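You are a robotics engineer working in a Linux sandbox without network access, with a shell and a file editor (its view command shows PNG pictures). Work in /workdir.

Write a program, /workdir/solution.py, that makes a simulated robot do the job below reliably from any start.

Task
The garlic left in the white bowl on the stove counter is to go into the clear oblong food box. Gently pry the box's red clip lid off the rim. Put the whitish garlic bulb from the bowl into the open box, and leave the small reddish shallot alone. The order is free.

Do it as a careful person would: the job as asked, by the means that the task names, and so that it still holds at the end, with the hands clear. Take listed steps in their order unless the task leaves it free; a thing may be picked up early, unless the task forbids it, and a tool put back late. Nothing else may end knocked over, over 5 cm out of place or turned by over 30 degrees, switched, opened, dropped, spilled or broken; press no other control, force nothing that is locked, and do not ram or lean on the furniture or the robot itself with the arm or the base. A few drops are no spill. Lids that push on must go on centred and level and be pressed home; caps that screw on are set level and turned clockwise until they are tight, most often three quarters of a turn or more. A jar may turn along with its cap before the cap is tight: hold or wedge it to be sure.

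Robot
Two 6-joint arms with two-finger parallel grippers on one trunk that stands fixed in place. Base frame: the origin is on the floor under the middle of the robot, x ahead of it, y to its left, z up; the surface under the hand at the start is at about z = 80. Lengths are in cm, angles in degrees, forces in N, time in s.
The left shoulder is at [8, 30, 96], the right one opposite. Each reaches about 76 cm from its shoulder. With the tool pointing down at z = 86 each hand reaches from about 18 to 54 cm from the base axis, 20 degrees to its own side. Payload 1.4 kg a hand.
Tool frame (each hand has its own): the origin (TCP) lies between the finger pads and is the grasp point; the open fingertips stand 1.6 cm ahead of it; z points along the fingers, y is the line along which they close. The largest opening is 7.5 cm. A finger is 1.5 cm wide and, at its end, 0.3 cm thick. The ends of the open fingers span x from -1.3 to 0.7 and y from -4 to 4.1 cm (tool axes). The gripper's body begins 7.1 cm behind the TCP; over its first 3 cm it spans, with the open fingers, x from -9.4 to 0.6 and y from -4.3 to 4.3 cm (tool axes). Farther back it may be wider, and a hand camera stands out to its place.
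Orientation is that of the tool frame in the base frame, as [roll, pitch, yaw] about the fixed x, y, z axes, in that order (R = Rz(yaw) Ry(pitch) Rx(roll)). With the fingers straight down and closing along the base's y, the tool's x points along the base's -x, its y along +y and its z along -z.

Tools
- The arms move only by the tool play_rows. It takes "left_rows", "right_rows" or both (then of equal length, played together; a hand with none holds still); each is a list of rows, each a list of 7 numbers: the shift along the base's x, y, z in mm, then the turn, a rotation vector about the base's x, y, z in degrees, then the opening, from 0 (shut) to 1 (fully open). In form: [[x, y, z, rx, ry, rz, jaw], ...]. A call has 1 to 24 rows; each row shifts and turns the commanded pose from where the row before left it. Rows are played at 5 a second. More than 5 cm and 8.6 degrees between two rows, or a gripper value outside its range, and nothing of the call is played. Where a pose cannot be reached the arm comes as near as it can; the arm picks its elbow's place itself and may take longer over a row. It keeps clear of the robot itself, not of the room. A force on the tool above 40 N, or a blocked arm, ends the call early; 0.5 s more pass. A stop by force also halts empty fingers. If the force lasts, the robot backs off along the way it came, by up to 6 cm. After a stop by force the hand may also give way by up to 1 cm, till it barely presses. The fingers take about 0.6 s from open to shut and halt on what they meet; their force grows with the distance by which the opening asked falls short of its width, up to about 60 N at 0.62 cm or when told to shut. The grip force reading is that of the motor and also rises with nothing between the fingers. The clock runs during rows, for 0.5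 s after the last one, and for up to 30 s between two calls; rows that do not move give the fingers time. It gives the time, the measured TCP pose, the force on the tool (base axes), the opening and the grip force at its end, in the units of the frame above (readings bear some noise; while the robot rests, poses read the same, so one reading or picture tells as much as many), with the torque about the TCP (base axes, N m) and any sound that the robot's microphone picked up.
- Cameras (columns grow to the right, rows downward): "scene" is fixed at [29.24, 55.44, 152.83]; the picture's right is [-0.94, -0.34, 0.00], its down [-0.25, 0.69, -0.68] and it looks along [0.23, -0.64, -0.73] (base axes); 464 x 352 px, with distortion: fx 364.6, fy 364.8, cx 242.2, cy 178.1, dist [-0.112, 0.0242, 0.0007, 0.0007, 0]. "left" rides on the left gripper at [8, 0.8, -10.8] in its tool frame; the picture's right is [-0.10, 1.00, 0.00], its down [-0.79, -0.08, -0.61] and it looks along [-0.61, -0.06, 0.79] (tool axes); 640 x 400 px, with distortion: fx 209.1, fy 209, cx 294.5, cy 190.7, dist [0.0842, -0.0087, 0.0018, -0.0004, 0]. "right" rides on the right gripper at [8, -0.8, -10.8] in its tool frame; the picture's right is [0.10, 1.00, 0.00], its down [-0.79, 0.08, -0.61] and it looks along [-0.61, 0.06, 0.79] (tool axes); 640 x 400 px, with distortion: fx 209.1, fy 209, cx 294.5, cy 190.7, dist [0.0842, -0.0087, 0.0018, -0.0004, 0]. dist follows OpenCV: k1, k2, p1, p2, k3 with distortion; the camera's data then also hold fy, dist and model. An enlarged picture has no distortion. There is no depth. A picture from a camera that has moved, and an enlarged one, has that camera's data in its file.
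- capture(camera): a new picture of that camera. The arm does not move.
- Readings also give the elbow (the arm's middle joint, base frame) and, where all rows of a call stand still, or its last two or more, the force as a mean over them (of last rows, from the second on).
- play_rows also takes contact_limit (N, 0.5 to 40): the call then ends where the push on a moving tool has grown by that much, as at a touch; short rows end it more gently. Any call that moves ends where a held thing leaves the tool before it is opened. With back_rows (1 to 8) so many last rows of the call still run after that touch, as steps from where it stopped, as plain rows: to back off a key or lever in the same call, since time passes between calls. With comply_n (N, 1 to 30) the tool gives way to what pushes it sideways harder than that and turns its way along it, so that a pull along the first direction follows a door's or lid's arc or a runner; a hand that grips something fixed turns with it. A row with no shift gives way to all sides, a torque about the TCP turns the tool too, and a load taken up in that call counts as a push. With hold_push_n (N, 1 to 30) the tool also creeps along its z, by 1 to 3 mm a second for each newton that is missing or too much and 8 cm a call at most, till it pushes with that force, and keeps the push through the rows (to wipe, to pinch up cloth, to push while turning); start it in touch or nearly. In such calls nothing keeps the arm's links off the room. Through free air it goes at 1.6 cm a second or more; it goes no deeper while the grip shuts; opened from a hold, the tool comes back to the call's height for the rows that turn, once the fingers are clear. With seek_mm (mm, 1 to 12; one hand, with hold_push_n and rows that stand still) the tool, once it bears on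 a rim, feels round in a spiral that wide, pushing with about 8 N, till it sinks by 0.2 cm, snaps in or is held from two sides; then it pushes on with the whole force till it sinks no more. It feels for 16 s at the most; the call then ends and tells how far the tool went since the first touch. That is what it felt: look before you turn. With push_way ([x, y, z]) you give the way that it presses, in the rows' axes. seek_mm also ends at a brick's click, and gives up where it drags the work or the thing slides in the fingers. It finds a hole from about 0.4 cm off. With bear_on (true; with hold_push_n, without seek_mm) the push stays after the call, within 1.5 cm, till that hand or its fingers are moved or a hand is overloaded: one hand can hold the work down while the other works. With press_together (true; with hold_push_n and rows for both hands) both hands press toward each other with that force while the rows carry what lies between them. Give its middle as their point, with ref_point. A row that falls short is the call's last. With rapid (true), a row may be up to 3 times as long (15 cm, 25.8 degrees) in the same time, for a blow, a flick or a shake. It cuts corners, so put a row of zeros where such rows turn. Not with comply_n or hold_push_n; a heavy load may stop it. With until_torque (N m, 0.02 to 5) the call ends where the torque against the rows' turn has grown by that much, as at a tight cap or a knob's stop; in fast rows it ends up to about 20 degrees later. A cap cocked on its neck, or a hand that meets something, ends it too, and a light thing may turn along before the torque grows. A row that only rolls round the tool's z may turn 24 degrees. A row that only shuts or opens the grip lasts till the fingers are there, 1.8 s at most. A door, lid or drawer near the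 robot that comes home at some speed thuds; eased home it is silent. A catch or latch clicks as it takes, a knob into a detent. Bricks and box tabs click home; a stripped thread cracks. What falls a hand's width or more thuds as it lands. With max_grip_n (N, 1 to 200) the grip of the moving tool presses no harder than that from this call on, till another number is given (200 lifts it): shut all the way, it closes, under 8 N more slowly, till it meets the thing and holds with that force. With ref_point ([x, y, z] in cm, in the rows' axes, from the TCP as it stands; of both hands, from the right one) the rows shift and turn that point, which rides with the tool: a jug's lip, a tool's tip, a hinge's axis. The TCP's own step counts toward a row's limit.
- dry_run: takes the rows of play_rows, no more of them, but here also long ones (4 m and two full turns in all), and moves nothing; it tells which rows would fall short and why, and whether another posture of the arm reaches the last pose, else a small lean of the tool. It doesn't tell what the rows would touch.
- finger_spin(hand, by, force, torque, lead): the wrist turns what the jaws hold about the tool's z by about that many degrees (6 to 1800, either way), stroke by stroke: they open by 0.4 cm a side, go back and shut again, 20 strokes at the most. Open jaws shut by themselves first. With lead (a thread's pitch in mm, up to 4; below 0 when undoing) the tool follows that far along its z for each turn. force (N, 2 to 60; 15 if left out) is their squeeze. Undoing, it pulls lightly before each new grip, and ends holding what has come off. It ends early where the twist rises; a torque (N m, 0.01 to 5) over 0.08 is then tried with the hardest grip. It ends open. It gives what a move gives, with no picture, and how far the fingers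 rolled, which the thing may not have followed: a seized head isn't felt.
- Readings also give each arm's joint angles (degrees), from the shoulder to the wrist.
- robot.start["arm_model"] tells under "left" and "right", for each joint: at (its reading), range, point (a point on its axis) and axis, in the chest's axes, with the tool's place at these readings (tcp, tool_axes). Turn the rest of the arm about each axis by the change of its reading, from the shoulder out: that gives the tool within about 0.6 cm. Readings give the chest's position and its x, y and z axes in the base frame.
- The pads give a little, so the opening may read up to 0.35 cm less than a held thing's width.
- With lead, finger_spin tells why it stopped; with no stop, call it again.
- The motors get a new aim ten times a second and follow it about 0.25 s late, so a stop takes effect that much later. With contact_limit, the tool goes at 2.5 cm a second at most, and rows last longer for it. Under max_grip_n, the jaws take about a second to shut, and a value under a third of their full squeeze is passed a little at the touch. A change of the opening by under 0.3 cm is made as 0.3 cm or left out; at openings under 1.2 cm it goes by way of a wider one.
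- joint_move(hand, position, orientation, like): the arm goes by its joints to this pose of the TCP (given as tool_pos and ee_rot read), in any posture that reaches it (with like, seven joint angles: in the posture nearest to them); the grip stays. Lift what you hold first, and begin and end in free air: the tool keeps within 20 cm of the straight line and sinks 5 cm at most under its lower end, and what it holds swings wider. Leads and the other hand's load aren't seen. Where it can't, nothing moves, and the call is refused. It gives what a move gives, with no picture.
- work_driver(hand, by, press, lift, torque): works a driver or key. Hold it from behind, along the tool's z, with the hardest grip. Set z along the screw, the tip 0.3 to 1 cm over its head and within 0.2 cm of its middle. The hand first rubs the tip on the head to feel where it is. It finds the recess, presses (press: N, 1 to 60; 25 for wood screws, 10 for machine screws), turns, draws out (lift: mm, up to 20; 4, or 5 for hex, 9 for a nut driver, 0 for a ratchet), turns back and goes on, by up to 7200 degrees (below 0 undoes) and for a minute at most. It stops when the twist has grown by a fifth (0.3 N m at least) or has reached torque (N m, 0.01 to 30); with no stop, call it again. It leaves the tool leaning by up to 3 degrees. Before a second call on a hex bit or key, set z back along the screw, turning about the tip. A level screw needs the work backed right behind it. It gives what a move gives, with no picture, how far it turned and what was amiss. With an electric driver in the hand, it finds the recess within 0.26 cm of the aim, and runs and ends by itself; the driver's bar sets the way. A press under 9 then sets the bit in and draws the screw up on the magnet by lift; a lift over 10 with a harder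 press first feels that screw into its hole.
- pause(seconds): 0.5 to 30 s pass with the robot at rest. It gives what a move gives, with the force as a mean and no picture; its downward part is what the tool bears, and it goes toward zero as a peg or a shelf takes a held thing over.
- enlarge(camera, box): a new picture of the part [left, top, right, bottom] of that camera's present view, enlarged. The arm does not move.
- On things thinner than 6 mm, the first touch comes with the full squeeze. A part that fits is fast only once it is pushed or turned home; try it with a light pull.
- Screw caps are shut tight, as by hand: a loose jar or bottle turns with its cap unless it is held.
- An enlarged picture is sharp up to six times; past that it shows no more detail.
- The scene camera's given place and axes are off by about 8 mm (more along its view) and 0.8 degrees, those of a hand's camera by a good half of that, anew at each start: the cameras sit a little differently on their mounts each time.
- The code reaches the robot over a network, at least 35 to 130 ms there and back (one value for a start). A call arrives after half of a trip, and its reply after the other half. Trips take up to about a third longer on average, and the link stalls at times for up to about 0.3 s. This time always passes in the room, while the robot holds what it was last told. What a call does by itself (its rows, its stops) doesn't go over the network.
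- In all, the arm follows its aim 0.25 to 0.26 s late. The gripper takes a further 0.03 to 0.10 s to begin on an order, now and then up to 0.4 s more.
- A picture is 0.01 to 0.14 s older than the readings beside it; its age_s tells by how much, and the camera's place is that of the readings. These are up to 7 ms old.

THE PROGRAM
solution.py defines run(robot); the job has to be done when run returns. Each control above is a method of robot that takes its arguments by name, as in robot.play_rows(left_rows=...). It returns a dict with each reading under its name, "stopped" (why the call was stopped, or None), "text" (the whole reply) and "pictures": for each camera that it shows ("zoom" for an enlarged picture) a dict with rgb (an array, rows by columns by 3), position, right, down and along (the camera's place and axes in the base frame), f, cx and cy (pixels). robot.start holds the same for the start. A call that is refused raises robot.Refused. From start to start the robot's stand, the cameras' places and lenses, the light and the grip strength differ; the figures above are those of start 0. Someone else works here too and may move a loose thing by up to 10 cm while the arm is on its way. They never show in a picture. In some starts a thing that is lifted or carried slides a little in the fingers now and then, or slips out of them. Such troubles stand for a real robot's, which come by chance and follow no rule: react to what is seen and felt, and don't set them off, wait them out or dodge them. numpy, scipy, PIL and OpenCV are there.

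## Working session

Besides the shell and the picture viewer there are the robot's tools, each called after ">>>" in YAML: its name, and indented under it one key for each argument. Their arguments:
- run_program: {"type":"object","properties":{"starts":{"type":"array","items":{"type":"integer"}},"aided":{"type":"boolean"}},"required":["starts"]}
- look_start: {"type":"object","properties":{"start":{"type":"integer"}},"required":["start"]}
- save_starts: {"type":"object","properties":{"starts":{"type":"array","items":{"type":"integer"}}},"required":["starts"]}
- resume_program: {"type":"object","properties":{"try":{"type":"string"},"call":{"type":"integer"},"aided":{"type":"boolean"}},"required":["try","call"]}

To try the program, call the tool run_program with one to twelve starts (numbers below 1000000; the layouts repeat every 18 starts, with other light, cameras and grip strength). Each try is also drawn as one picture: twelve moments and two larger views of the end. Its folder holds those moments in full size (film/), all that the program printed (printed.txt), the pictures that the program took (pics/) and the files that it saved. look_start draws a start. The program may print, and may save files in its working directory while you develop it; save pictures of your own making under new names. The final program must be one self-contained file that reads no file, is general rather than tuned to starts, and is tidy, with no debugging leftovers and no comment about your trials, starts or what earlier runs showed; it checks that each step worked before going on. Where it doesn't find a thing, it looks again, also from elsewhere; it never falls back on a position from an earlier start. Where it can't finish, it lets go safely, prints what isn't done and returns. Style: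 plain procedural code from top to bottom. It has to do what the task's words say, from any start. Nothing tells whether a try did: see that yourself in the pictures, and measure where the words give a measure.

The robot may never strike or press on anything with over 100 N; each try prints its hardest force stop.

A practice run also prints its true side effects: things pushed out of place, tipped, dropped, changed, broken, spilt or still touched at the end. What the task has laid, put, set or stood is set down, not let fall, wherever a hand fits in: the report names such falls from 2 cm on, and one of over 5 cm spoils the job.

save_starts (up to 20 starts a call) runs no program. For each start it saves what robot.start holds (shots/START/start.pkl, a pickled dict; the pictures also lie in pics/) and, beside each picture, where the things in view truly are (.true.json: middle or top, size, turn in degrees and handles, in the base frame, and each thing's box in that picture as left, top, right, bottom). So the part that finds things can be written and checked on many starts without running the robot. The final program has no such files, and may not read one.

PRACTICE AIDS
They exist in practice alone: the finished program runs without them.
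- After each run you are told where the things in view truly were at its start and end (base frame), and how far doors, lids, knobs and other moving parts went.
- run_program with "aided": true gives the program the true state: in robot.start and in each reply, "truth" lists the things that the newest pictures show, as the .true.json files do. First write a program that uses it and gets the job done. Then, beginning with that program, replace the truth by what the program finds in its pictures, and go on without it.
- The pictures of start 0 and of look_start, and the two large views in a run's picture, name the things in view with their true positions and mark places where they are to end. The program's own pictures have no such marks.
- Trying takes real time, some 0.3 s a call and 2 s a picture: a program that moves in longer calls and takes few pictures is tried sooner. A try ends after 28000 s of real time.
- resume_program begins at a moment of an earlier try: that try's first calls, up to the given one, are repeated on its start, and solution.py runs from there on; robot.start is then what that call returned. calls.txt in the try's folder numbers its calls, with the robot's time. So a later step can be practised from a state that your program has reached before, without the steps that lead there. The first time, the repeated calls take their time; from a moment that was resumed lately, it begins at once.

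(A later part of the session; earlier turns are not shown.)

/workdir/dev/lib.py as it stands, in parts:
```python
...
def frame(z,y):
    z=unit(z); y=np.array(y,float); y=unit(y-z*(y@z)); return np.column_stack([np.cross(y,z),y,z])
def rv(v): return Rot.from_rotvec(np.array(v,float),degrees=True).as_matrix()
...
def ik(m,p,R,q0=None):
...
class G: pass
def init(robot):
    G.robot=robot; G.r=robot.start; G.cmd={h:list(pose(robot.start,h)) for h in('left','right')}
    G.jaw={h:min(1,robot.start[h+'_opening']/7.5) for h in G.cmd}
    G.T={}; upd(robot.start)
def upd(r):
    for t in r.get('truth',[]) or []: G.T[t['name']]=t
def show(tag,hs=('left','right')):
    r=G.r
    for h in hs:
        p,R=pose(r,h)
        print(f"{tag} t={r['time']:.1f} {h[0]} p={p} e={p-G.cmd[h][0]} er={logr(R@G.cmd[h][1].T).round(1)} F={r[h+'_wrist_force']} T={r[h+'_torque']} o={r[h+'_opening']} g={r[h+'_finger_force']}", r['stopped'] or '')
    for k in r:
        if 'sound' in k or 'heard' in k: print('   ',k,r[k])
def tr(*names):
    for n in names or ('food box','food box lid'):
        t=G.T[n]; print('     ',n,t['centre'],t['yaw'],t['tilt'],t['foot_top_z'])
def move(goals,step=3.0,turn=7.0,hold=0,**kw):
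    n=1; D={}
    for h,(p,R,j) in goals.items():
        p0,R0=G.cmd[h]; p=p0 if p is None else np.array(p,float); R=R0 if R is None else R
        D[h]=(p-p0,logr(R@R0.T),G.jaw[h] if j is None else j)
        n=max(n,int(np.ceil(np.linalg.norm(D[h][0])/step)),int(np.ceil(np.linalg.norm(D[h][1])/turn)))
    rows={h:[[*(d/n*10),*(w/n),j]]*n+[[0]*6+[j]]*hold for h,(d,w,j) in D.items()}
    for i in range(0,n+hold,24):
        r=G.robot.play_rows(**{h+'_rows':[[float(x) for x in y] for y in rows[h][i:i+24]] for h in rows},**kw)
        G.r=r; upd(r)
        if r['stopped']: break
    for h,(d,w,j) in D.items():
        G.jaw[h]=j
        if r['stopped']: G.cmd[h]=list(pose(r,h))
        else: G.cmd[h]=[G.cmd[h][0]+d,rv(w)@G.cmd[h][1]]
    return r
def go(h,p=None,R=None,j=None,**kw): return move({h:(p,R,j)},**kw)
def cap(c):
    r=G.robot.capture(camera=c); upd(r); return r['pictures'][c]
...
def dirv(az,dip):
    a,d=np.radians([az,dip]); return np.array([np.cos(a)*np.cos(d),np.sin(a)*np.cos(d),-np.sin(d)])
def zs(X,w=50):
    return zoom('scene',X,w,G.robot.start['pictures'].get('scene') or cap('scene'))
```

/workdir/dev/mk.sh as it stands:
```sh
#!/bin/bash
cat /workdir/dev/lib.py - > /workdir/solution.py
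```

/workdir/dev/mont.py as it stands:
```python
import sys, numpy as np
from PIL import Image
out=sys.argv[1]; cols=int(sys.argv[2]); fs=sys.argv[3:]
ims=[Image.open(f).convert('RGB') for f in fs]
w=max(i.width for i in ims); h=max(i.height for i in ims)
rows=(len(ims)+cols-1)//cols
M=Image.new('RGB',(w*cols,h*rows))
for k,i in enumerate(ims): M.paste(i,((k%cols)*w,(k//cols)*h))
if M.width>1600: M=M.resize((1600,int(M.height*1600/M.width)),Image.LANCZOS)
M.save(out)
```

View /workdir/pics/a.png

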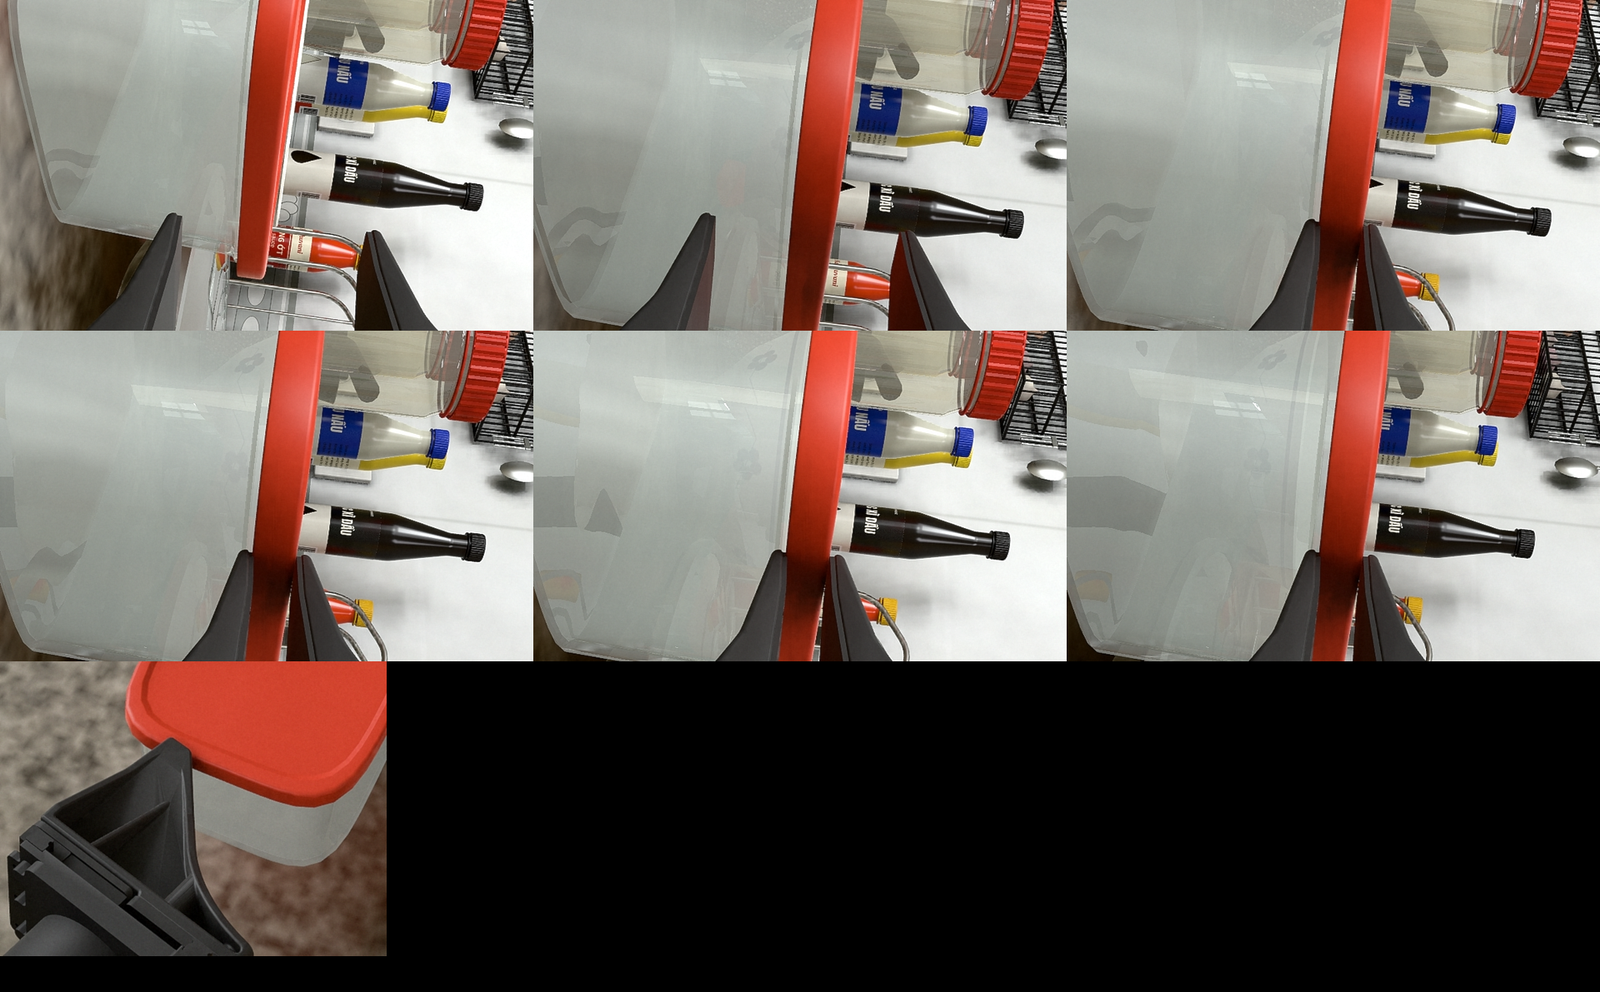

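```bash
cd /workdir; dev/mk.sh <<'E'
def run(robot):
    init(robot)
    c=np.array(G.T['food box lid']['centre'])
    move({'right':([40,-30,95],None,None),'left':([40,25,96],None,0)})
    R=frame(dirv(45,15),[0,0,1])
    zl=dirv(-60,70); RL=frame(zl,[0.87,.5,0])
    P=c+[0,6,0.5]
    move({'right':([43,-26,94],R,None),'left':(P-zl*7,RL,0)})
    z=dirv(75,5); R=frame(z,[0,0,1])
    E=c+[-1.5,-8.45,0]
    go('right',E-z*5+[0,0,0.0],R,0.5); show('low')
    go('right',E-z*0.8,step=1)
    go('right',j=0,hold=3); show('shut',['right']); tr()
    go('left',P-zl*2); go('left',hold=8,hold_push_n=20,bear_on=True,push_way=[0,0,-1]); show('press'); print(G.r['text'][:300])
    for k in range(4):
        go('right',G.cmd['right'][0]+[0,0,1.0],step=.3); show('lift'); zs(c,60); tr()
E
```

```text
(no output)
```

>>> run_program:
  starts: [2]
  aided: true

```text
start 2: the program ran to its end; ended at 19 s after 15 calls; force stops 0; side effects: tub0/cap is still touched; picture: runs/005_start2/film.png
truly, at the start (base frame, cm): food box middle [51.5, -11.0, 83.4], turned -90.0 degrees; garlic bulb middle [68.5, 6.4, 83.5], turned -90.0 degrees; shallot middle [47.5, 25.0, 81.7], turned -90.0 degrees; food box lid middle [51.5, -11.0, 86.6], turned -90.0 degrees; tomato sauce bottle middle [63.0, 31.2, 91.8], turned -90.0 degrees; sugar jar middle [68.0, 20.5, 90.7], turned -90.0 degrees; annatto oil bottle middle [71.0, -33.5, 91.8], turned -90.0 degrees; sugar jar lid middle [68.0, 20.5, 100.5], turned -90.0 degrees; stock powder jar middle [74.0, 35.8, 91.2], turned -90.0 degrees; pan lid middle [71.5, -13.6, 85.6], turned -90.0 degrees; brown plate middle [71.5, -13.6, 81.7], turned -90.0 degrees; stock powder jar lid middle [74.0, 35.8, 101.5], turned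 -90.0 degrees; serving bowl middle [68.5, 6.4, 83.6], turned -90.0 degrees; hob right zone button middle [65.0, 64.0, 86.0], slid to -0.0 (shut 0.0, open 0.2)
truly, at the end (base frame, cm): food box middle [51.7, -11.9, 84.3], turned -91.0 degrees; garlic bulb middle [68.5, 6.4, 83.5], turned -90.0 degrees; food box lid middle [51.7, -11.4, 87.6], turned -91.0 degrees; serving bowl middle [68.5, 6.4, 83.6], turned -90.0 degrees; pan lid middle [71.5, -13.6, 85.6], turned -90.0 degrees; brown plate middle [71.5, -13.6, 81.7], turned -90.0 degrees; annatto oil bottle middle [71.0, -33.5, 91.8], turned -90.0 degrees; shallot middle [47.5, 25.0, 81.7], turned -90.0 degrees; sugar jar middle [68.0, 20.5, 90.7], turned -90.0 degrees; sugar jar lid middle [68.0, 20.5, 100.5], turned -90.0 degrees; tomato sauce bottle middle [63.0, 31.2, 91.8], turned -90.0 degrees; salt jar middle [86.0, -39.3, 89.9], turned -90.0 degrees; stock powder jar middle [74.0, 35.8, 91.2], turned -90.0 degrees; ladle middle [91.6, -17.6, 94.1], turned -1.0 degrees; utensil holder middle [93.5, -14.2, 90.5], turned -90.0 degrees
truly, parts that move: hob right zone button slides from 0 (shut) to 2 (open) mm: -0 at the start, -0 to -0 on the way, -0 at the end
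6.7 
low t=6.0 r p=[ 48.22 -24.57  87.07] e=[-0.49 -0.31  0.03] er=[-6.7 -0.8  2.3] F=[-5.4, 4.3, 1.9] T=[-0.04, 0.04, 0.03] o=3.8 g=0.1 
shut t=9.2 r p=[ 49.48 -20.52  86.63] e=[-0.31 -0.3  -0.04] er=[-4.8 -0.5  2.5] F=[2.9, -3.0, -0.2] T=[0.16, -0.01, -0.03] o=0.88 g=52.5 
      food box [51.5, -11.1, 83.4] -90.0 0 [80.0, 86.8]
      food box lid [51.5, -11.1, 86.7] -90.0 0 [86.2, 87.2]
press t=12.8 l p=[49.49  0.16 84.92] e=[-1.67  4.57 -4.06] er=[1.6 2.3 9.1] F=[6.3, -4.0, 5.7] T=[-0.12, -0.03, -0.05] o=0.0 g=37.4 
press t=12.8 r p=[ 49.48 -20.52  86.63] e=[-0.31 -0.3  -0.04] er=[-4.8 -0.5  2.5] F=[3.3, -3.6, -0.3] T=[0.13, -0.04, 0.02] o=0.88 g=52.1 
time: 12.8
left_tool_pos: [49.49, 0.16, 84.92]
left_ee_rot: [-179.0, 17.4, 129.3]
left_wrist_force: [6.3, -4.0, 5.7]
left_mean force: [10.49, -6.07, 3.1]
left_still pressing with: 20
left_torque: [-0.12, -0.03, -0.05]
left_opening: 0.0
left_finger_force: 37.4
left_joint angles: [33.9, 59.5, 0.0, 44.
lift t=14.2 l p=[49.72  0.22 84.53] e=[-1.44  4.63 -4.45] er=[1.3 1.5 9.3] F=[4.6, -2.1, 7.9] T=[-0.14, -0.07, -0.07] o=0.0 g=37.4 
lift t=14.2 r p=[ 49.53 -20.59  86.95] e=[-0.26 -0.37 -0.72] er=[-5.8 -0.4  2.2] F=[3.1, -1.2, -2.9] T=[0.11, 0.0, -0.04] o=0.88 g=52.0 
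      food box [51.6, -11.2, 83.5] -91.0 1 [80.0, 87.0]
      food box lid [51.6, -11.2, 86.8] -91.0 1 [86.1, 87.4]
lift t=15.6 l p=[49.92  0.17 84.39] e=[-1.24  4.58 -4.59] er=[1.  1.  9.3] F=[4.7, 0.0, 5.9] T=[-0.09, 0.06, 0.02] o=0.0 g=36.6 
lift t=15.6 r p=[ 49.51 -20.7   87.41] e=[-0.28 -0.48 -1.26] er=[-7.  -0.4  1.9] F=[3.6, -0.7, -4.2] T=[-0.04, -0.08, -0.14] o=0.88 g=52.3 
      food box [51.6, -11.4, 83.7] -91.0 3 [80.0, 87.4]
      food box lid [51.6, -11.3, 87.0] -91.0 3 [86.1, 87.8]
lift t=17.1 l p=[50.09  0.09 84.3 ] e=[-1.07  4.5  -4.68] er=[0.9 0.7 9.4] F=[0.2, 0.5, 3.8] T=[-0.04, 0.12, 0.0] o=0.0 g=37.3 
lift t=17.1 r p=[ 49.55 -20.72  88.01] e=[-0.24 -0.5  -1.66] er=[-7.9 -0.3  1.7] F=[6.6, -5.6, -5.7] T=[-0.19, -0.07, 0.13] o=0.86 g=51.8 
      food box [51.7, -11.7, 84.0] -91.0 5 [80.0, 88.0]
      food box lid [51.7, -11.4, 87.2] -91.0 5 [86.0, 88.4]
lift t=18.6 l p=[50.11  0.06 84.25] e=[-1.05  4.47 -4.73] er=[0.8 0.6 9.4] F=[0.7, 1.0, 3.7] T=[0.07, 0.02, 0.0] o=0.0 g=37.3 
lift t=18.6 r p=[ 49.51 -20.75  88.76] e=[-0.28 -0.53 -1.91] er=[-8.3 -0.1  1.6] F=[4.5, -2.6, -6.5] T=[-0.18, -0.03, 0.01] o=0.86 g=52.5 
      food box [51.7, -11.9, 84.3] -91.0 7 [80.0, 88.7]
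      food box lid [51.7, -11.4, 87.6] -91.0 7 [86.0, 89.1]
```

```bash
cd /workdir; head -1 runs/005_start2/printed.txt; python3 dev/mont.py pics/a.png 3 runs/005_start2/film/0[4-9]*.png
```

```text
low t=6.0 l p=[48.59  1.66 93.06] e=[-1.71  4.59 -0.62] er=[2.1 3.3 9.5] F=[4.4, -2.6, 0.0] T=[0.05, 0.0, 0.04] o=0.0 g=36.7 
```

View /workdir/pics/a.png

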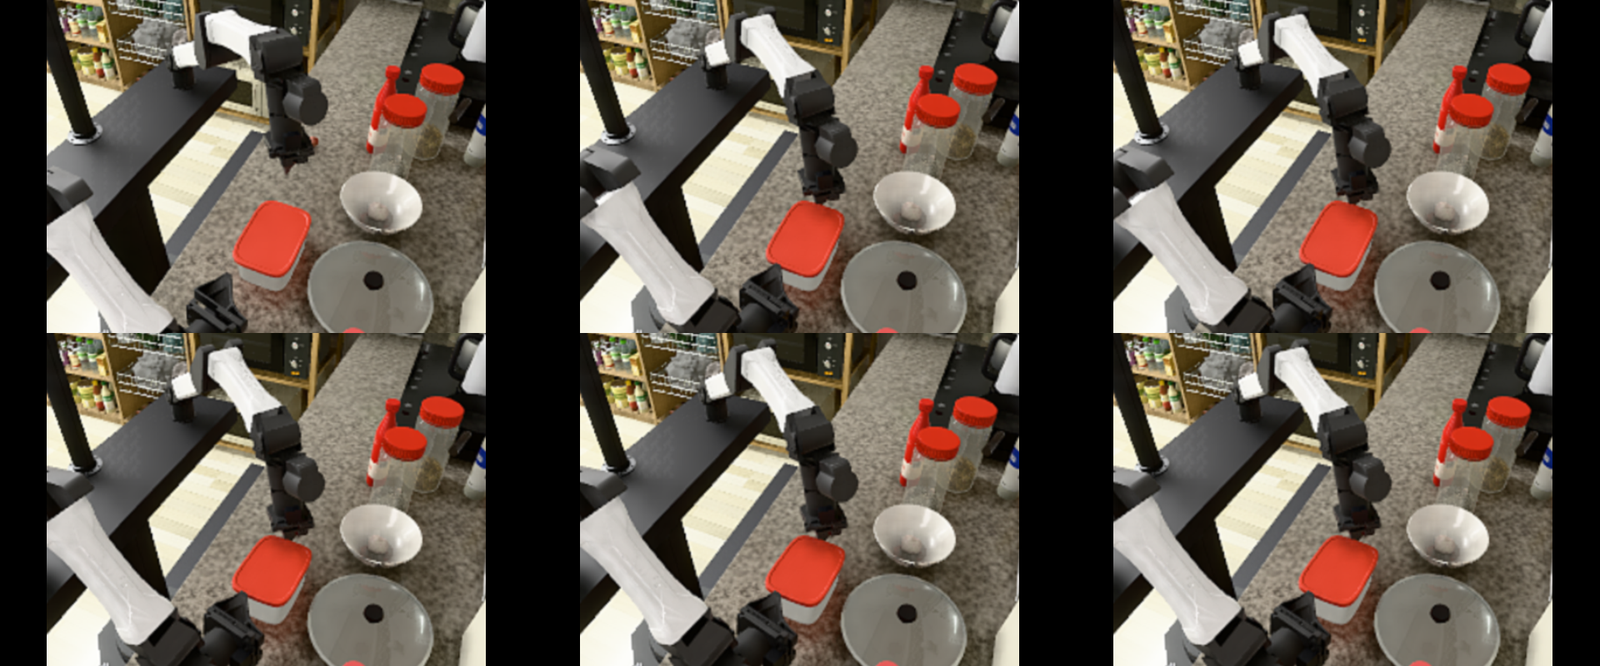

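```bash
cd /workdir; python3 - <<'E'
s=open('dev/lib.py').read()
s=s.replace("        G.r=r; upd(r)\n        if r['stopped']: break","        G.r=r; upd(r); extra(r)\n        if r['stopped']: break")
s+='''
def extra(r):
    for l in r['text'].split('\\n'):
        k=l.split(':')[0].replace('left_','').replace('right_','')
        if k in('time','tool_pos','ee_rot','wrist_force','torque','opening','finger_force','joint angles','elbow','chest position','chest axes','mean force') or 'joints allow' in k: continue
        print('   >',l)
'''
open('dev/lib.py','w').write(s)
E
dev/mk.sh <<'E'
def run(robot):
    init(robot)
    c=np.array(G.T['food box lid']['centre'])
    move({'right':([40,-30,95],None,None),'left':([40,25,96],None,0)}); show('a')
    R=frame(dirv(45,15),[0,0,1])
    zl=dirv(-60,70); RL=frame(zl,[0.87,.5,0])
    P=c+[0,6,0.5]
    move({'right':([43,-26,94],R,None),'left':(P-zl*7,RL,0)}); show('b'); print(G.r['left_joint angles'],G.r['right_joint angles'])
    G.r=robot.pause(seconds=1); show('c')
    move({'right':(None,None,None),'left':(None,None,0)},hold=3); show('d')
E
```

```text
(no output)
```

>>> run_program:
  starts: [2]
  aided: true

```text
start 2: the program ran to its end; ended at 7 s after 4 calls; force stops 0; side effects: none; picture: runs/006_start2/film.png
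truly, at the start (base frame, cm): food box middle [51.5, -11.0, 83.4], turned -90.0 degrees; garlic bulb middle [68.5, 6.4, 83.5], turned -90.0 degrees; shallot middle [47.5, 25.0, 81.7], turned -90.0 degrees; food box lid middle [51.5, -11.0, 86.6], turned -90.0 degrees; tomato sauce bottle middle [63.0, 31.2, 91.8], turned -90.0 degrees; sugar jar middle [68.0, 20.5, 90.7], turned -90.0 degrees; annatto oil bottle middle [71.0, -33.5, 91.8], turned -90.0 degrees; sugar jar lid middle [68.0, 20.5, 100.5], turned -90.0 degrees; stock powder jar middle [74.0, 35.8, 91.2], turned -90.0 degrees; pan lid middle [71.5, -13.6, 85.6], turned -90.0 degrees; brown plate middle [71.5, -13.6, 81.7], turned -90.0 degrees; stock powder jar lid middle [74.0, 35.8, 101.5], turned -90.0 degrees; serving bowl middle [68.5, 6.4, 83.6], turned -90.0 degrees; hob right zone button middle [65.0, 64.0, 86.0], slid to -0.0 (shut 0.0, open 0.2)
truly, at the end (base frame, cm): food box middle [51.5, -11.0, 83.4], turned -90.0 degrees; garlic bulb middle [68.5, 6.4, 83.5], turned -90.0 degrees; food box lid middle [51.5, -11.0, 86.6], turned -90.0 degrees; serving bowl middle [68.5, 6.4, 83.6], turned -90.0 degrees; shallot middle [47.5, 25.0, 81.7], turned -90.0 degrees; sugar jar middle [68.0, 20.5, 90.7], turned -90.0 degrees; sugar jar lid middle [68.0, 20.5, 100.5], turned -90.0 degrees; pan lid middle [71.5, -13.6, 85.6], turned -90.0 degrees; annatto oil bottle middle [71.0, -33.5, 91.8], turned -90.0 degrees; brown plate middle [71.5, -13.6, 81.7], turned -90.0 degrees; tomato sauce bottle middle [63.0, 31.2, 91.8], turned -90.0 degrees; stock powder jar middle [74.0, 35.8, 91.2], turned -90.0 degrees; stock powder jar lid middle [74.0, 35.8, 101.5], turned -90.0 degrees
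truly, parts that move: hob right zone button slides from 0 (shut) to 2 (open) mm: -0 at the start, -0 to -0 on the way, -0 at the end
a t=1.2 l p=[39.85 25.1  95.55] e=[-0.15  0.1  -0.45] er=[ 0.   0.6 -0.1] F=[-1.1, 0.6, -1.2] T=[-0.04, -0.03, -0.04] o=0.0 g=37.7 
a t=1.2 r p=[ 39.9  -30.02  94.27] e=[-0.1  -0.02 -0.73] er=[-0.   0.8 -0. ] F=[0.0, 0.0, -2.6] T=[0.0, -0.02, -0.04] o=7.49 g=0.0 
   > left hand out of reach, approached as far as the arm can: row 12 (row 12: joint 4 at its end (1 is at the shoulder); short by 2.3 cm and 5.0 degrees)
b t=4.4 l p=[48.63  1.64 93.27] e=[-1.67  4.57 -0.41] er=[2.  3.1 9.6] F=[5.0, -2.4, -1.4] T=[0.06, 0.06, 0.05] o=0.0 g=36.8 
b t=4.4 r p=[ 43.06 -26.35  94.04] e=[ 0.06 -0.35  0.04] er=[-6.2  2.3  2.8] F=[2.3, 0.0, 0.9] T=[-0.06, 0.06, -0.1] o=7.49 g=0.0 
[33.0, 62.5, 0.0, 19.5, 82.6, 83.8, -16.5] [-19.7, 11.3, 0.0, 133.4, -10.6, 31.2, 47.5]
c t=6.0 l p=[48.61  1.64 93.22] e=[-1.69  4.57 -0.46] er=[2.  3.2 9.5] F=[1.7, -2.2, -0.6] T=[0.04, -0.02, 0.04] o=0.0 g=36.7 
c t=6.0 r p=[ 43.06 -26.34  94.03] e=[ 0.06 -0.34  0.03] er=[-6.3  2.4  2.7] F=[1.4, 0.3, -0.1] T=[-0.08, 0.02, -0.03] o=7.49 g=0.1 
d t=7.4 l p=[48.61  1.64 93.23] e=[-1.69  4.57 -0.45] er=[2.  3.2 9.5] F=[2.4, -1.0, -0.8] T=[0.03, 0.05, 0.04] o=0.0 g=37.1 
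d t=7.4 r p=[ 43.05 -26.35  94.03] e=[ 0.05 -0.35  0.03] er=[-6.3  2.4  2.7] F=[2.1, -0.8, 1.1] T=[-0.1, 0.02, -0.05] o=7.49 g=0.1
```

```bash
cd /workdir; python3 - <<'E'
s=open('dev/lib.py').read()
s=s.replace("G.r=r; upd(r); extra(r)\n","G.r=r; upd(r); extra(r)\n        if 'out of reach' in r['text']: r['stopped']='reach'\n")
open('dev/lib.py','w').write(s)
E
cat > dev/t1.py <<'E'
import sys,pickle; sys.path.insert(0,'dev')
from lib import *
s=pickle.load(open('shots/0/start.pkl','rb'))
def hf(az,dip,roll):
    z=dirv(az,dip); a=np.radians(az); return frame(z,[np.sin(a),-np.cos(a),0])@rv([0,0,roll])
def best(h,p,R):
    q,e=min((ik(s['arm_model'][h],np.array(p,float),R,q0) for q0 in (None,[20,50,0,90,0,140,-60],[0,50,0,90,0,40,60])),key=lambda a:a[1])
    return ' '.join('%d'%v for v in q[[0,1,3,4,5,6]]) if e<.05 else 'X%.1f'%e
if __name__=='__main__':
  print(hf(0,90,0), hf(0,0,90))
  for p in ([68.5,6.4,84],[68.5,11.4,84],[63.5,6.4,84]):
    az=np.degrees(np.arctan2(p[1]-30,p[0]-6))
    print('garlic',p,[(d,best('left',p,hf(az,d,0))) for d in (35,40,45,50,55,60)])
  for p in ([51.5,-11,90],[51.5,-5,88],[46.5,-11,90]):
    az=np.degrees(np.arctan2(p[1]-30,p[0]-6))
    print('box',p,[(d,best('left',p,hf(az,d,0))) for d in (45,50,55,60,65,70)])
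  for p in ([50,-1.5,85.5],[45,-1.5,85.5],[50,3.5,85.5]):
    for roll in (-90,90,0):
      print('L',p,roll,[(d,best('left',p,hf(-75,d,roll))) for d in (0,10,25,40)])
E
python3 dev/t1.py
```

```text
[[ 1.  0.  0.]
 [ 0. -1.  0.]
 [ 0.  0. -1.]] [[ 0.  0.  1.]
 [-1. -0.  0.]
 [ 0. -1.  0.]]
garlic [68.5, 6.4, 84] [(35, 'X16.5'), (40, 'X16.4'), (45, 'X16.3'), (50, 'X16.3'), (55, 'X16.3'), (60, 'X16.4')]
garlic [68.5, 11.4, 84] [(35, 'X16.5'), (40, 'X16.3'), (45, 'X16.2'), (50, 'X16.2'), (55, 'X16.2'), (60, 'X16.2')]
garlic [63.5, 6.4, 84] [(35, 'X16.3'), (40, 'X16.1'), (45, 'X16.0'), (50, 'X16.0'), (55, 'X15.9'), (60, 'X15.9')]
box [51.5, -11, 90] [(45, 'X16.0'), (50, 'X15.9'), (55, 'X15.9'), (60, 'X15.8'), (65, 'X15.9'), (70, 'X16.0')]
box [51.5, -5, 88] [(45, 'X15.7'), (50, 'X15.6'), (55, 'X15.6'), (60, 'X15.5'), (65, 'X15.6'), (70, 'X15.6')]
box [46.5, -11, 90] [(45, 'X15.7'), (50, 'X15.6'), (55, 'X15.6'), (60, 'X15.6'), (65, 'X15.6'), (70, 'X15.6')]
L [50, -1.5, 85.5] -90 [(0, '25 58 118 -87 40 -90'), (10, '25 48 120 -64 41 -101'), (25, '26 38 116 -30 47 -115'), (40, 'X1.2')]
L [50, -1.5, 85.5] 90 [(0, '18 64 98 -73 33 89'), (10, '18 56 100 -48 34 75'), (25, '19 49 94 -14 41 58'), (40, '21 48 82 13 52 49')]
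L [50, -1.5, 85.5] 0 [(0, 'X8.1'), (10, 'X6.9'), (25, 'X5.4'), (40, 'X4.5')]
L [45, -1.5, 85.5] -90 [(0, 'X1.1'), (10, '28 45 132 -73 44 -100'), (25, '30 33 129 -39 50 -112'), (40, 'X0.5')]
L [45, -1.5, 85.5] 90 [(0, '20 60 112 -82 35 89'), (10, '20 50 114 -58 36 76'), (25, '21 41 109 -23 43 60'), (40, '24 39 99 4 53 51')]
L [45, -1.5, 85.5] 0 [(0, 'X8.5'), (10, 'X7.3'), (25, 'X5.9'), (40, 'X5.0')]
L [50, 3.5, 85.5] -90 [(0, 'X0.3'), (10, '18 46 125 -64 34 -104'), (25, 'X0.6'), (40, 'X2.5')]
L [50, 3.5, 85.5] 90 [(0, '11 63 102 -75 26 89'), (10, '12 54 103 -46 28 71'), (25, '13 46 97 -10 37 52'), (40, '16 45 87 15 49 43')]
L [50, 3.5, 85.5] 0 [(0, 'X6.7'), (10, 'X5.4'), (25, 'X3.9'), (40, 'X2.9')]
```

```bash
cd /workdir; cat >> dev/lib.py <<'E'
def hf(az,dip,roll=0):
    a=np.radians(az); return frame(dirv(az,dip),[-np.sin(a),np.cos(a),0])@rv([0,0,roll])
E
sed -i '/^def hf/,+1d; s/(-90,90,0)/(0,)/' dev/t1.py; python3 dev/t1.py
```

```text
[[-1.  0.  0.]
 [ 0.  1.  0.]
 [-0.  0. -1.]] [[ 0.  0.  1.]
 [ 1.  0.  0.]
 [-0.  1.  0.]]
garlic [68.5, 6.4, 84] [(35, '20 62 57 5 89 0'), (40, '20 66 45 18 89 0'), (45, '20 78 19 37 89 0'), (50, 'X1.2'), (55, 'X2.3'), (60, 'X3.5')]
garlic [68.5, 11.4, 84] [(35, '16 57 65 1 89 0'), (40, '16 61 56 12 89 0'), (45, '16 66 42 25 89 0'), (50, 'X0.2'), (55, 'X1.4'), (60, 'X2.6')]
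garlic [63.5, 6.4, 84] [(35, '22 50 79 -5 89 0'), (40, '22 52 72 5 89 0'), (45, '22 56 62 16 89 0'), (50, '22 61 50 28 89 0'), (55, '22 69 31 43 89 0'), (60, 'X0.9')]
box [51.5, -11, 90] [(45, '42 50 59 24 89 0'), (50, '42 56 46 37 89 0'), (55, '42 71 13 59 89 0'), (60, 'X1.3'), (65, 'X2.5'), (70, 'X3.7')]
box [51.5, -5, 88] [(45, '37 41 79 13 89 0'), (50, '37 45 71 23 89 0'), (55, '37 49 60 34 89 0'), (60, '37 56 46 47 89 0'), (65, '37 72 13 68 89 0'), (70, 'X1.2')]
box [46.5, -11, 90] [(45, '45 40 76 17 89 0'), (50, '45 44 67 28 89 0'), (55, '45 50 55 39 89 0'), (60, '45 57 38 53 89 0'), (65, 'X0.5'), (70, 'X1.7')]
L [50, -1.5, 85.5] 0 [(0, '21 52 112 -74 36 0'), (10, '22 44 111 -49 38 -12'), (25, '24 39 102 -15 45 -26'), (40, '27 41 87 12 55 -34')]
L [45, -1.5, 85.5] 0 [(0, '23 48 124 -83 38 0'), (10, '25 39 124 -58 41 -11'), (25, '27 32 115 -23 48 -24'), (40, '31 32 102 4 57 -31')]
L [50, 3.5, 85.5] 0 [(0, '14 51 116 -77 29 0'), (10, '15 42 115 -48 32 -16'), (25, '18 36 106 -13 41 -32'), (40, '22 37 93 13 52 -40')]
```

```bash
cd /workdir; dev/mk.sh <<'E'
def run(robot):
    init(robot)
    c=np.array(G.T['food box lid']['centre'])
    move({'right':([40,-30,95],None,None),'left':([40,25,96],None,0)})
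    R=frame(dirv(45,15),[0,0,1])
    RL=hf(-38,55); zl=RL[:,2]
    P=c+[0,6,0.5]-zl*1.6
    move({'right':([43,-26,94],R,None),'left':(P+[0,0,5],RL,0)})
    z=dirv(68,5); R=frame(z,[0,0,1])
    E=c+[-2.5,-8.45,0]
    go('right',E-z*5+[0,0,0.0],R,0.5); show('low')
    go('right',E-z*0.8,step=1)
    go('right',j=0,hold=3); show('shut',['right']); tr()
    go('left',P+[0,0,1]); go('left',hold=12,hold_push_n=25,bear_on=True,push_way=[0,0,-1]); show('press')
    for k in range(5):
        go('right',G.cmd['right'][0]+[0,0,1.5],step=.4); show('lift'); zs(c,60); tr()
E
```

```text
(no output)
```

>>> run_program:
  starts: [2]
  aided: true

```text
start 2: the program ran to its end; ended at 21 s after 17 calls; force stops 0; side effects: tub0/cap is still touched; picture: runs/007_start2/film.png
truly, at the start (base frame, cm): food box middle [51.5, -11.0, 83.4], turned -90.0 degrees; garlic bulb middle [68.5, 6.4, 83.5], turned -90.0 degrees; shallot middle [47.5, 25.0, 81.7], turned -90.0 degrees; food box lid middle [51.5, -11.0, 86.6], turned -90.0 degrees; tomato sauce bottle middle [63.0, 31.2, 91.8], turned -90.0 degrees; sugar jar middle [68.0, 20.5, 90.7], turned -90.0 degrees; annatto oil bottle middle [71.0, -33.5, 91.8], turned -90.0 degrees; sugar jar lid middle [68.0, 20.5, 100.5], turned -90.0 degrees; stock powder jar middle [74.0, 35.8, 91.2], turned -90.0 degrees; pan lid middle [71.5, -13.6, 85.6], turned -90.0 degrees; brown plate middle [71.5, -13.6, 81.7], turned -90.0 degrees; stock powder jar lid middle [74.0, 35.8, 101.5], turned -90.0 degrees; serving bowl middle [68.5, 6.4, 83.6], turned -90.0 degrees; hob right zone button middle [65.0, 64.0, 86.0], slid to -0.0 (shut 0.0, open 0.2)
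truly, at the end (base frame, cm): food box middle [53.6, -11.8, 83.4], turned -101.0 degrees; garlic bulb middle [68.5, 6.4, 83.5], turned -90.0 degrees; food box lid middle [53.6, -11.8, 86.6], turned -101.0 degrees; pan lid middle [71.5, -13.6, 85.6], turned -90.0 degrees; brown plate middle [71.5, -13.6, 81.7], turned -90.0 degrees; serving bowl middle [68.5, 6.4, 83.6], turned -90.0 degrees; annatto oil bottle middle [71.0, -33.5, 91.8], turned -90.0 degrees; sugar jar middle [68.0, 20.5, 90.7], turned -90.0 degrees; sugar jar lid middle [68.0, 20.5, 100.5], turned -90.0 degrees; shallot middle [47.5, 25.0, 81.7], turned -90.0 degrees; utensil holder middle [93.5, -14.2, 90.5], turned -90.0 degrees; ladle middle [91.6, -17.6, 94.1], turned -1.0 degrees; tomato sauce bottle middle [63.0, 31.2, 91.8], turned -90.0 degrees; salt jar middle [86.0, -39.3, 89.9], turned -90.0 degrees
truly, parts that move: hob right zone button slides from 0 (shut) to 2 (open) mm: -0 at the start, -0 to -0 on the way, -0 at the end
.4] -90.0 0 [80.0, 86.7]
      food box lid [51.6, -10.8, 86.6] -90.0 0 [86.2, 87.1]
   > left_still pressing with: 25
press t=13.4 l p=[54.51 -6.37 88.4 ] e=[ 3.73 -1.94 -1.01] er=[ -6.5 -10.5   0.8] F=[-1.9, 2.4, 8.4] T=[0.08, -0.07, 0.06] o=0.0 g=37.0 
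press t=13.4 r p=[ 48.56 -20.33  87.  ] e=[-0.14 -0.14  0.33] er=[ 0.  -0.2  0.1] F=[-1.8, -0.7, 1.6] T=[0.0, -0.01, 0.01] o=0.0 g=39.9 
   > left_still pressing with: 25
lift t=14.8 l p=[55.39 -7.14 88.31] e=[ 4.61 -2.71 -1.1 ] er=[ -8.7 -13.    0.6] F=[-0.3, 0.1, 10.7] T=[0.05, -0.08, 0.08] o=0.0 g=37.0 
lift t=14.8 r p=[ 48.62 -20.3   87.78] e=[-0.08 -0.11 -0.39] er=[0.1 0.4 0.1] F=[2.2, -0.8, -3.5] T=[0.03, -0.06, 0.04] o=0.0 g=40.2 
      food box [53.6, -11.8, 83.4] -101.0 0 [80.0, 86.7]
      food box lid [53.6, -11.8, 86.6] -101.0 0 [86.2, 87.1]
   > left_still pressing with: 25
lift t=16.3 l p=[55.39 -7.14 88.3 ] e=[ 4.61 -2.71 -1.11] er=[ -8.7 -13.    0.6] F=[-0.3, -0.4, 9.7] T=[0.06, -0.08, 0.07] o=0.0 g=36.9 
lift t=16.3 r p=[ 48.62 -20.29  89.31] e=[-0.08 -0.1  -0.36] er=[0.1 0.4 0.1] F=[3.8, -0.3, -2.9] T=[0.06, 0.0, 0.01] o=0.0 g=39.8 
      food box [53.6, -11.8, 83.4] -101.0 0 [80.0, 86.7]
      food box lid [53.6, -11.8, 86.6] -101.0 0 [86.2, 87.1]
   > left_still pressing with: 25
lift t=18.0 l p=[55.39 -7.16 88.3 ] e=[ 4.61 -2.73 -1.11] er=[ -8.7 -13.    0.6] F=[0.0, 0.0, 10.7] T=[0.07, -0.1, 0.06] o=0.0 g=36.7 
lift t=18.0 r p=[ 48.64 -20.28  90.83] e=[-0.06 -0.09 -0.34] er=[0.1 0.3 0.1] F=[2.7, 1.0, -3.8] T=[-0.01, -0.03, -0.04] o=0.0 g=40.0 
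      food box [53.6, -11.8, 83.4] -101.0 0 [80.0, 86.7]
      food box lid [53.6, -11.8, 86.6] -101.0 0 [86.2, 87.1]
   > left_still pressing with: 25
lift t=19.5 l p=[55.39 -7.16 88.3 ] e=[ 4.61 -2.73 -1.11] er=[ -8.8 -13.1   0.6] F=[0.2, 1.0, 10.5] T=[0.1, -0.07, 0.1] o=0.0 g=36.9 
lift t=19.5 r p=[ 48.64 -20.26  92.32] e=[-0.06 -0.07 -0.35] er=[0.1 0.4 0.2] F=[3.6, 0.0, -2.7] T=[0.01, -0.05, 0.04] o=0.0 g=40.4 
      food box [53.6, -11.8, 83.4] -101.0 0 [80.0, 86.7]
      food box lid [53.6, -11.8, 86.6] -101.0 0 [86.2, 87.1]
   > left_still pressing with: 25
lift t=20.9 l p=[55.39 -7.17 88.3 ] e=[ 4.61 -2.74 -1.11] er=[ -8.8 -13.1   0.6] F=[-0.1, 0.8, 10.7] T=[0.06, -0.07, 0.07] o=0.0 g=36.7 
lift t=20.9 r p=[ 48.57 -20.22  93.69] e=[-0.13 -0.03 -0.48] er=[0.1 0.4 0.2] F=[1.4, 0.2, -1.9] T=[0.03, -0.03, 0.05] o=0.0 g=40.1 
      food box [53.6, -11.8, 83.4] -101.0 0 [80.0, 86.7]
      food box lid [53.6, -11.8, 86.6] -101.0 0 [86.2, 87.1]
```

```bash
cd /workdir; dev/mk.sh <<'E'
def run(robot):
    init(robot)
    c=np.array(G.T['food box lid']['centre']); c[2]=0
    go('left',[40,25,96])
    RL=hf(-45,35); zl=RL[:,2]; d=dirv(-45,0)
    K=c+[-5.1,7.6,83.5]
    P=K+d*(3.4-1.6)
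    go('left',P-d*7+[0,0,5],RL); go('left',P-d*6); show('pre',['left']); cap('left')
    go('left',P,step=1); show('in',['left']); tr('food box'); cap('left')
    go('left',j=0,hold=5); show('shut',['left']); tr('food box'); cap('left'); zs(K,50)
    go('left',P+[0,0,2.5],step=1); show('lift',['left']); tr('food box'); cap('left');zs(K,50)
E
```

```text
(no output)
```

>>> run_program:
  starts: [17]
  aided: true

```text
start 17: the program ran to its end; ended at 11 s after 12 calls; force stops 0; side effects: tub0/cap is still touched; picture: runs/008_start17/film.png
truly, at the start (base frame, cm): food box middle [51.5, -11.0, 83.4], turned -90.0 degrees; garlic bulb middle [68.5, 6.4, 83.5], turned -90.0 degrees; shallot middle [47.5, 25.0, 81.7], turned -90.0 degrees; food box lid middle [51.5, -11.0, 86.6], turned -90.0 degrees; tomato sauce bottle middle [63.0, 31.2, 91.8], turned -90.0 degrees; sugar jar middle [68.0, 20.5, 90.7], turned -90.0 degrees; annatto oil bottle middle [71.0, -33.5, 91.8], turned -90.0 degrees; sugar jar lid middle [68.0, 20.5, 100.5], turned -90.0 degrees; stock powder jar middle [74.0, 35.8, 91.2], turned -90.0 degrees; pan lid middle [71.5, -13.6, 85.6], turned -90.0 degrees; brown plate middle [71.5, -13.6, 81.7], turned -90.0 degrees; serving bowl middle [68.5, 6.4, 83.6], turned -90.0 degrees; hob right zone button middle [65.0, 64.0, 86.0], slid to -0.0 (shut 0.0, open 0.2)
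truly, at the end (base frame, cm): food box middle [52.8, -12.7, 83.4], turned -93.0 degrees; garlic bulb middle [68.5, 6.4, 83.5], turned -90.0 degrees; food box lid middle [52.8, -12.7, 86.6], turned -93.0 degrees; serving bowl middle [68.5, 6.4, 83.6], turned -90.0 degrees; pan lid middle [71.5, -13.6, 85.6], turned -90.0 degrees; brown plate middle [71.5, -13.6, 81.7], turned -90.0 degrees; annatto oil bottle middle [71.0, -33.5, 91.8], turned -90.0 degrees; sugar jar middle [68.0, 20.5, 90.7], turned -90.0 degrees; sugar jar lid middle [68.0, 20.5, 100.5], turned -90.0 degrees; tomato sauce bottle middle [63.0, 31.2, 91.8], turned -90.0 degrees
truly, parts that move: hob right zone button slides from 0 (shut) to 2 (open) mm: -0 at the start, -0 to -0 on the way, -0 at the end
pre t=5.0 l p=[43.58 -0.38 84.  ] e=[0.15 0.05 0.5 ] er=[-0.3 -0.3  0.7] F=[-0.4, 0.9, 1.5] T=[0.05, 0.13, 0.07] o=7.5 g=0.0 
in t=6.9 l p=[47.65 -4.56 83.91] e=[-0.02  0.11  0.41] er=[-0.5 -0.5 -0. ] F=[-3.2, 2.8, 2.1] T=[-0.04, -0.03, -0.08] o=7.5 g=0.0 
      food box [51.5, -11.0, 83.4] -90.0 0 [80.0, 86.7]
shut t=9.2 l p=[47.65 -4.56 83.92] e=[-0.02  0.11  0.42] er=[-0.5 -0.5 -0.1] F=[-1.7, 1.6, 1.1] T=[-0.01, 0.03, -0.03] o=0.0 g=40.7 
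      food box [52.8, -12.7, 83.4] -93.0 0 [80.0, 86.7]
lift t=10.6 l p=[47.48 -4.41 84.99] e=[-0.19  0.26 -1.01] er=[ 0.4  0.5 -0.1] F=[-0.2, 0.5, -2.0] T=[-0.07, -0.04, -0.03] o=0.0 g=39.7 
      food box [52.8, -12.7, 83.4] -93.0 0 [80.0, 86.7]
```

```bash
cd /workdir; python3 dev/mont.py pics/a.png 2 $(ls runs/008_start17/pics/*left.png | sed -n '2,4p') $(ls runs/008_start17/pics/*zoom.png | head -1)
```

```text
(no output)
```

View /workdir/pics/a.png

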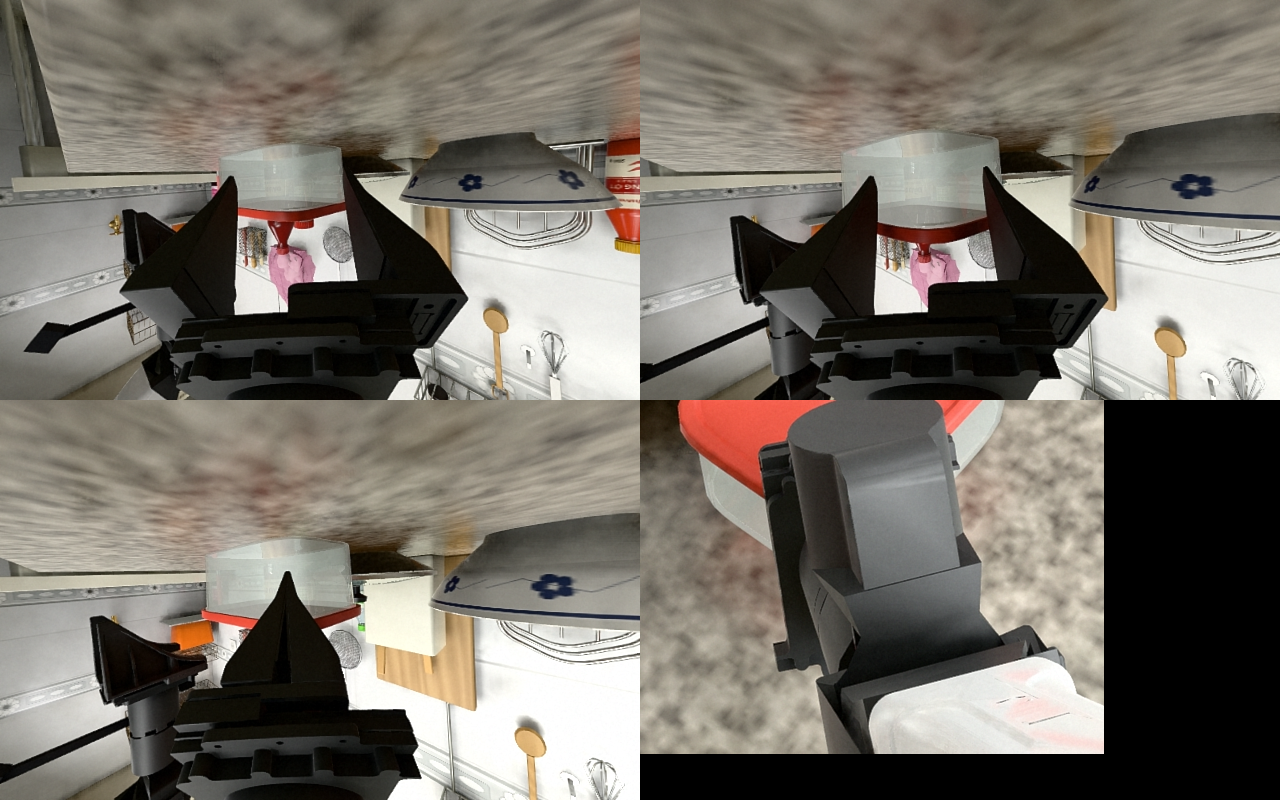

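```bash
cd /workdir; cat >> dev/lib.py <<'E'
def tipgo(h,tip,R=None,j=None,**kw):
    R=G.cmd[h][1] if R is None else R
    return go(h,np.array(tip)-R[:,2]*1.6,R,j,**kw)
def zt(h,w=75):
    p=G.robot.start['pictures'].get(h); u=(295,175)
    r=G.robot.enlarge(camera=h,box=[int(u[0]-w),int(u[1]-w*.625),int(u[0]+w),int(u[1]+w*.625)]); upd(r); return r['pictures']['zoom']
def bl():
    a,b=G.T['food box'],G.T['food box lid']
    print('      box',a['centre'],a['yaw'],a['tilt'],'lid',b['centre'],b['yaw'],b['tilt'])
E
dev/mk.sh <<'E'
def run(robot):
    init(robot)
    c=np.array(G.T['food box lid']['centre'])
    move({'right':([40,-30,95],None,None),'left':([40,25,96],None,0)})
    move({'right':([43,-26,94],hf(45,15,90),None),'left':([44,8,95],hf(-60,20,-90),0)})
    R=hf(75,5,90); z=R[:,2]; RL=hf(-75,8,-90); zl=RL[:,2]
    E=c+[-1.0,-8.45,0]; W=c+[-1,7.7,-1.3]
    move({'right':(E-z*5,R,0.45),'left':(W-zl*5,RL,0)}); show('low')
    go('right',E-z*0.5,step=1)
    go('right',j=0,hold=3); show('shut',['right']); bl()
    tipgo('left',W+[0,0.8,0],step=1); show('near',['left']); zt('left')
    for k in (0,1,2):
        tipgo('left',W-[0,k,0],step=.5); show('push'); bl()
    zt('left')
    for dip in (18,28,38,48):
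        tipgo('left',W-[0,2,0],hf(-75,dip,-90),turn=3); show('lever'); zt('left'); bl()
E
```

```text
(no output)
```

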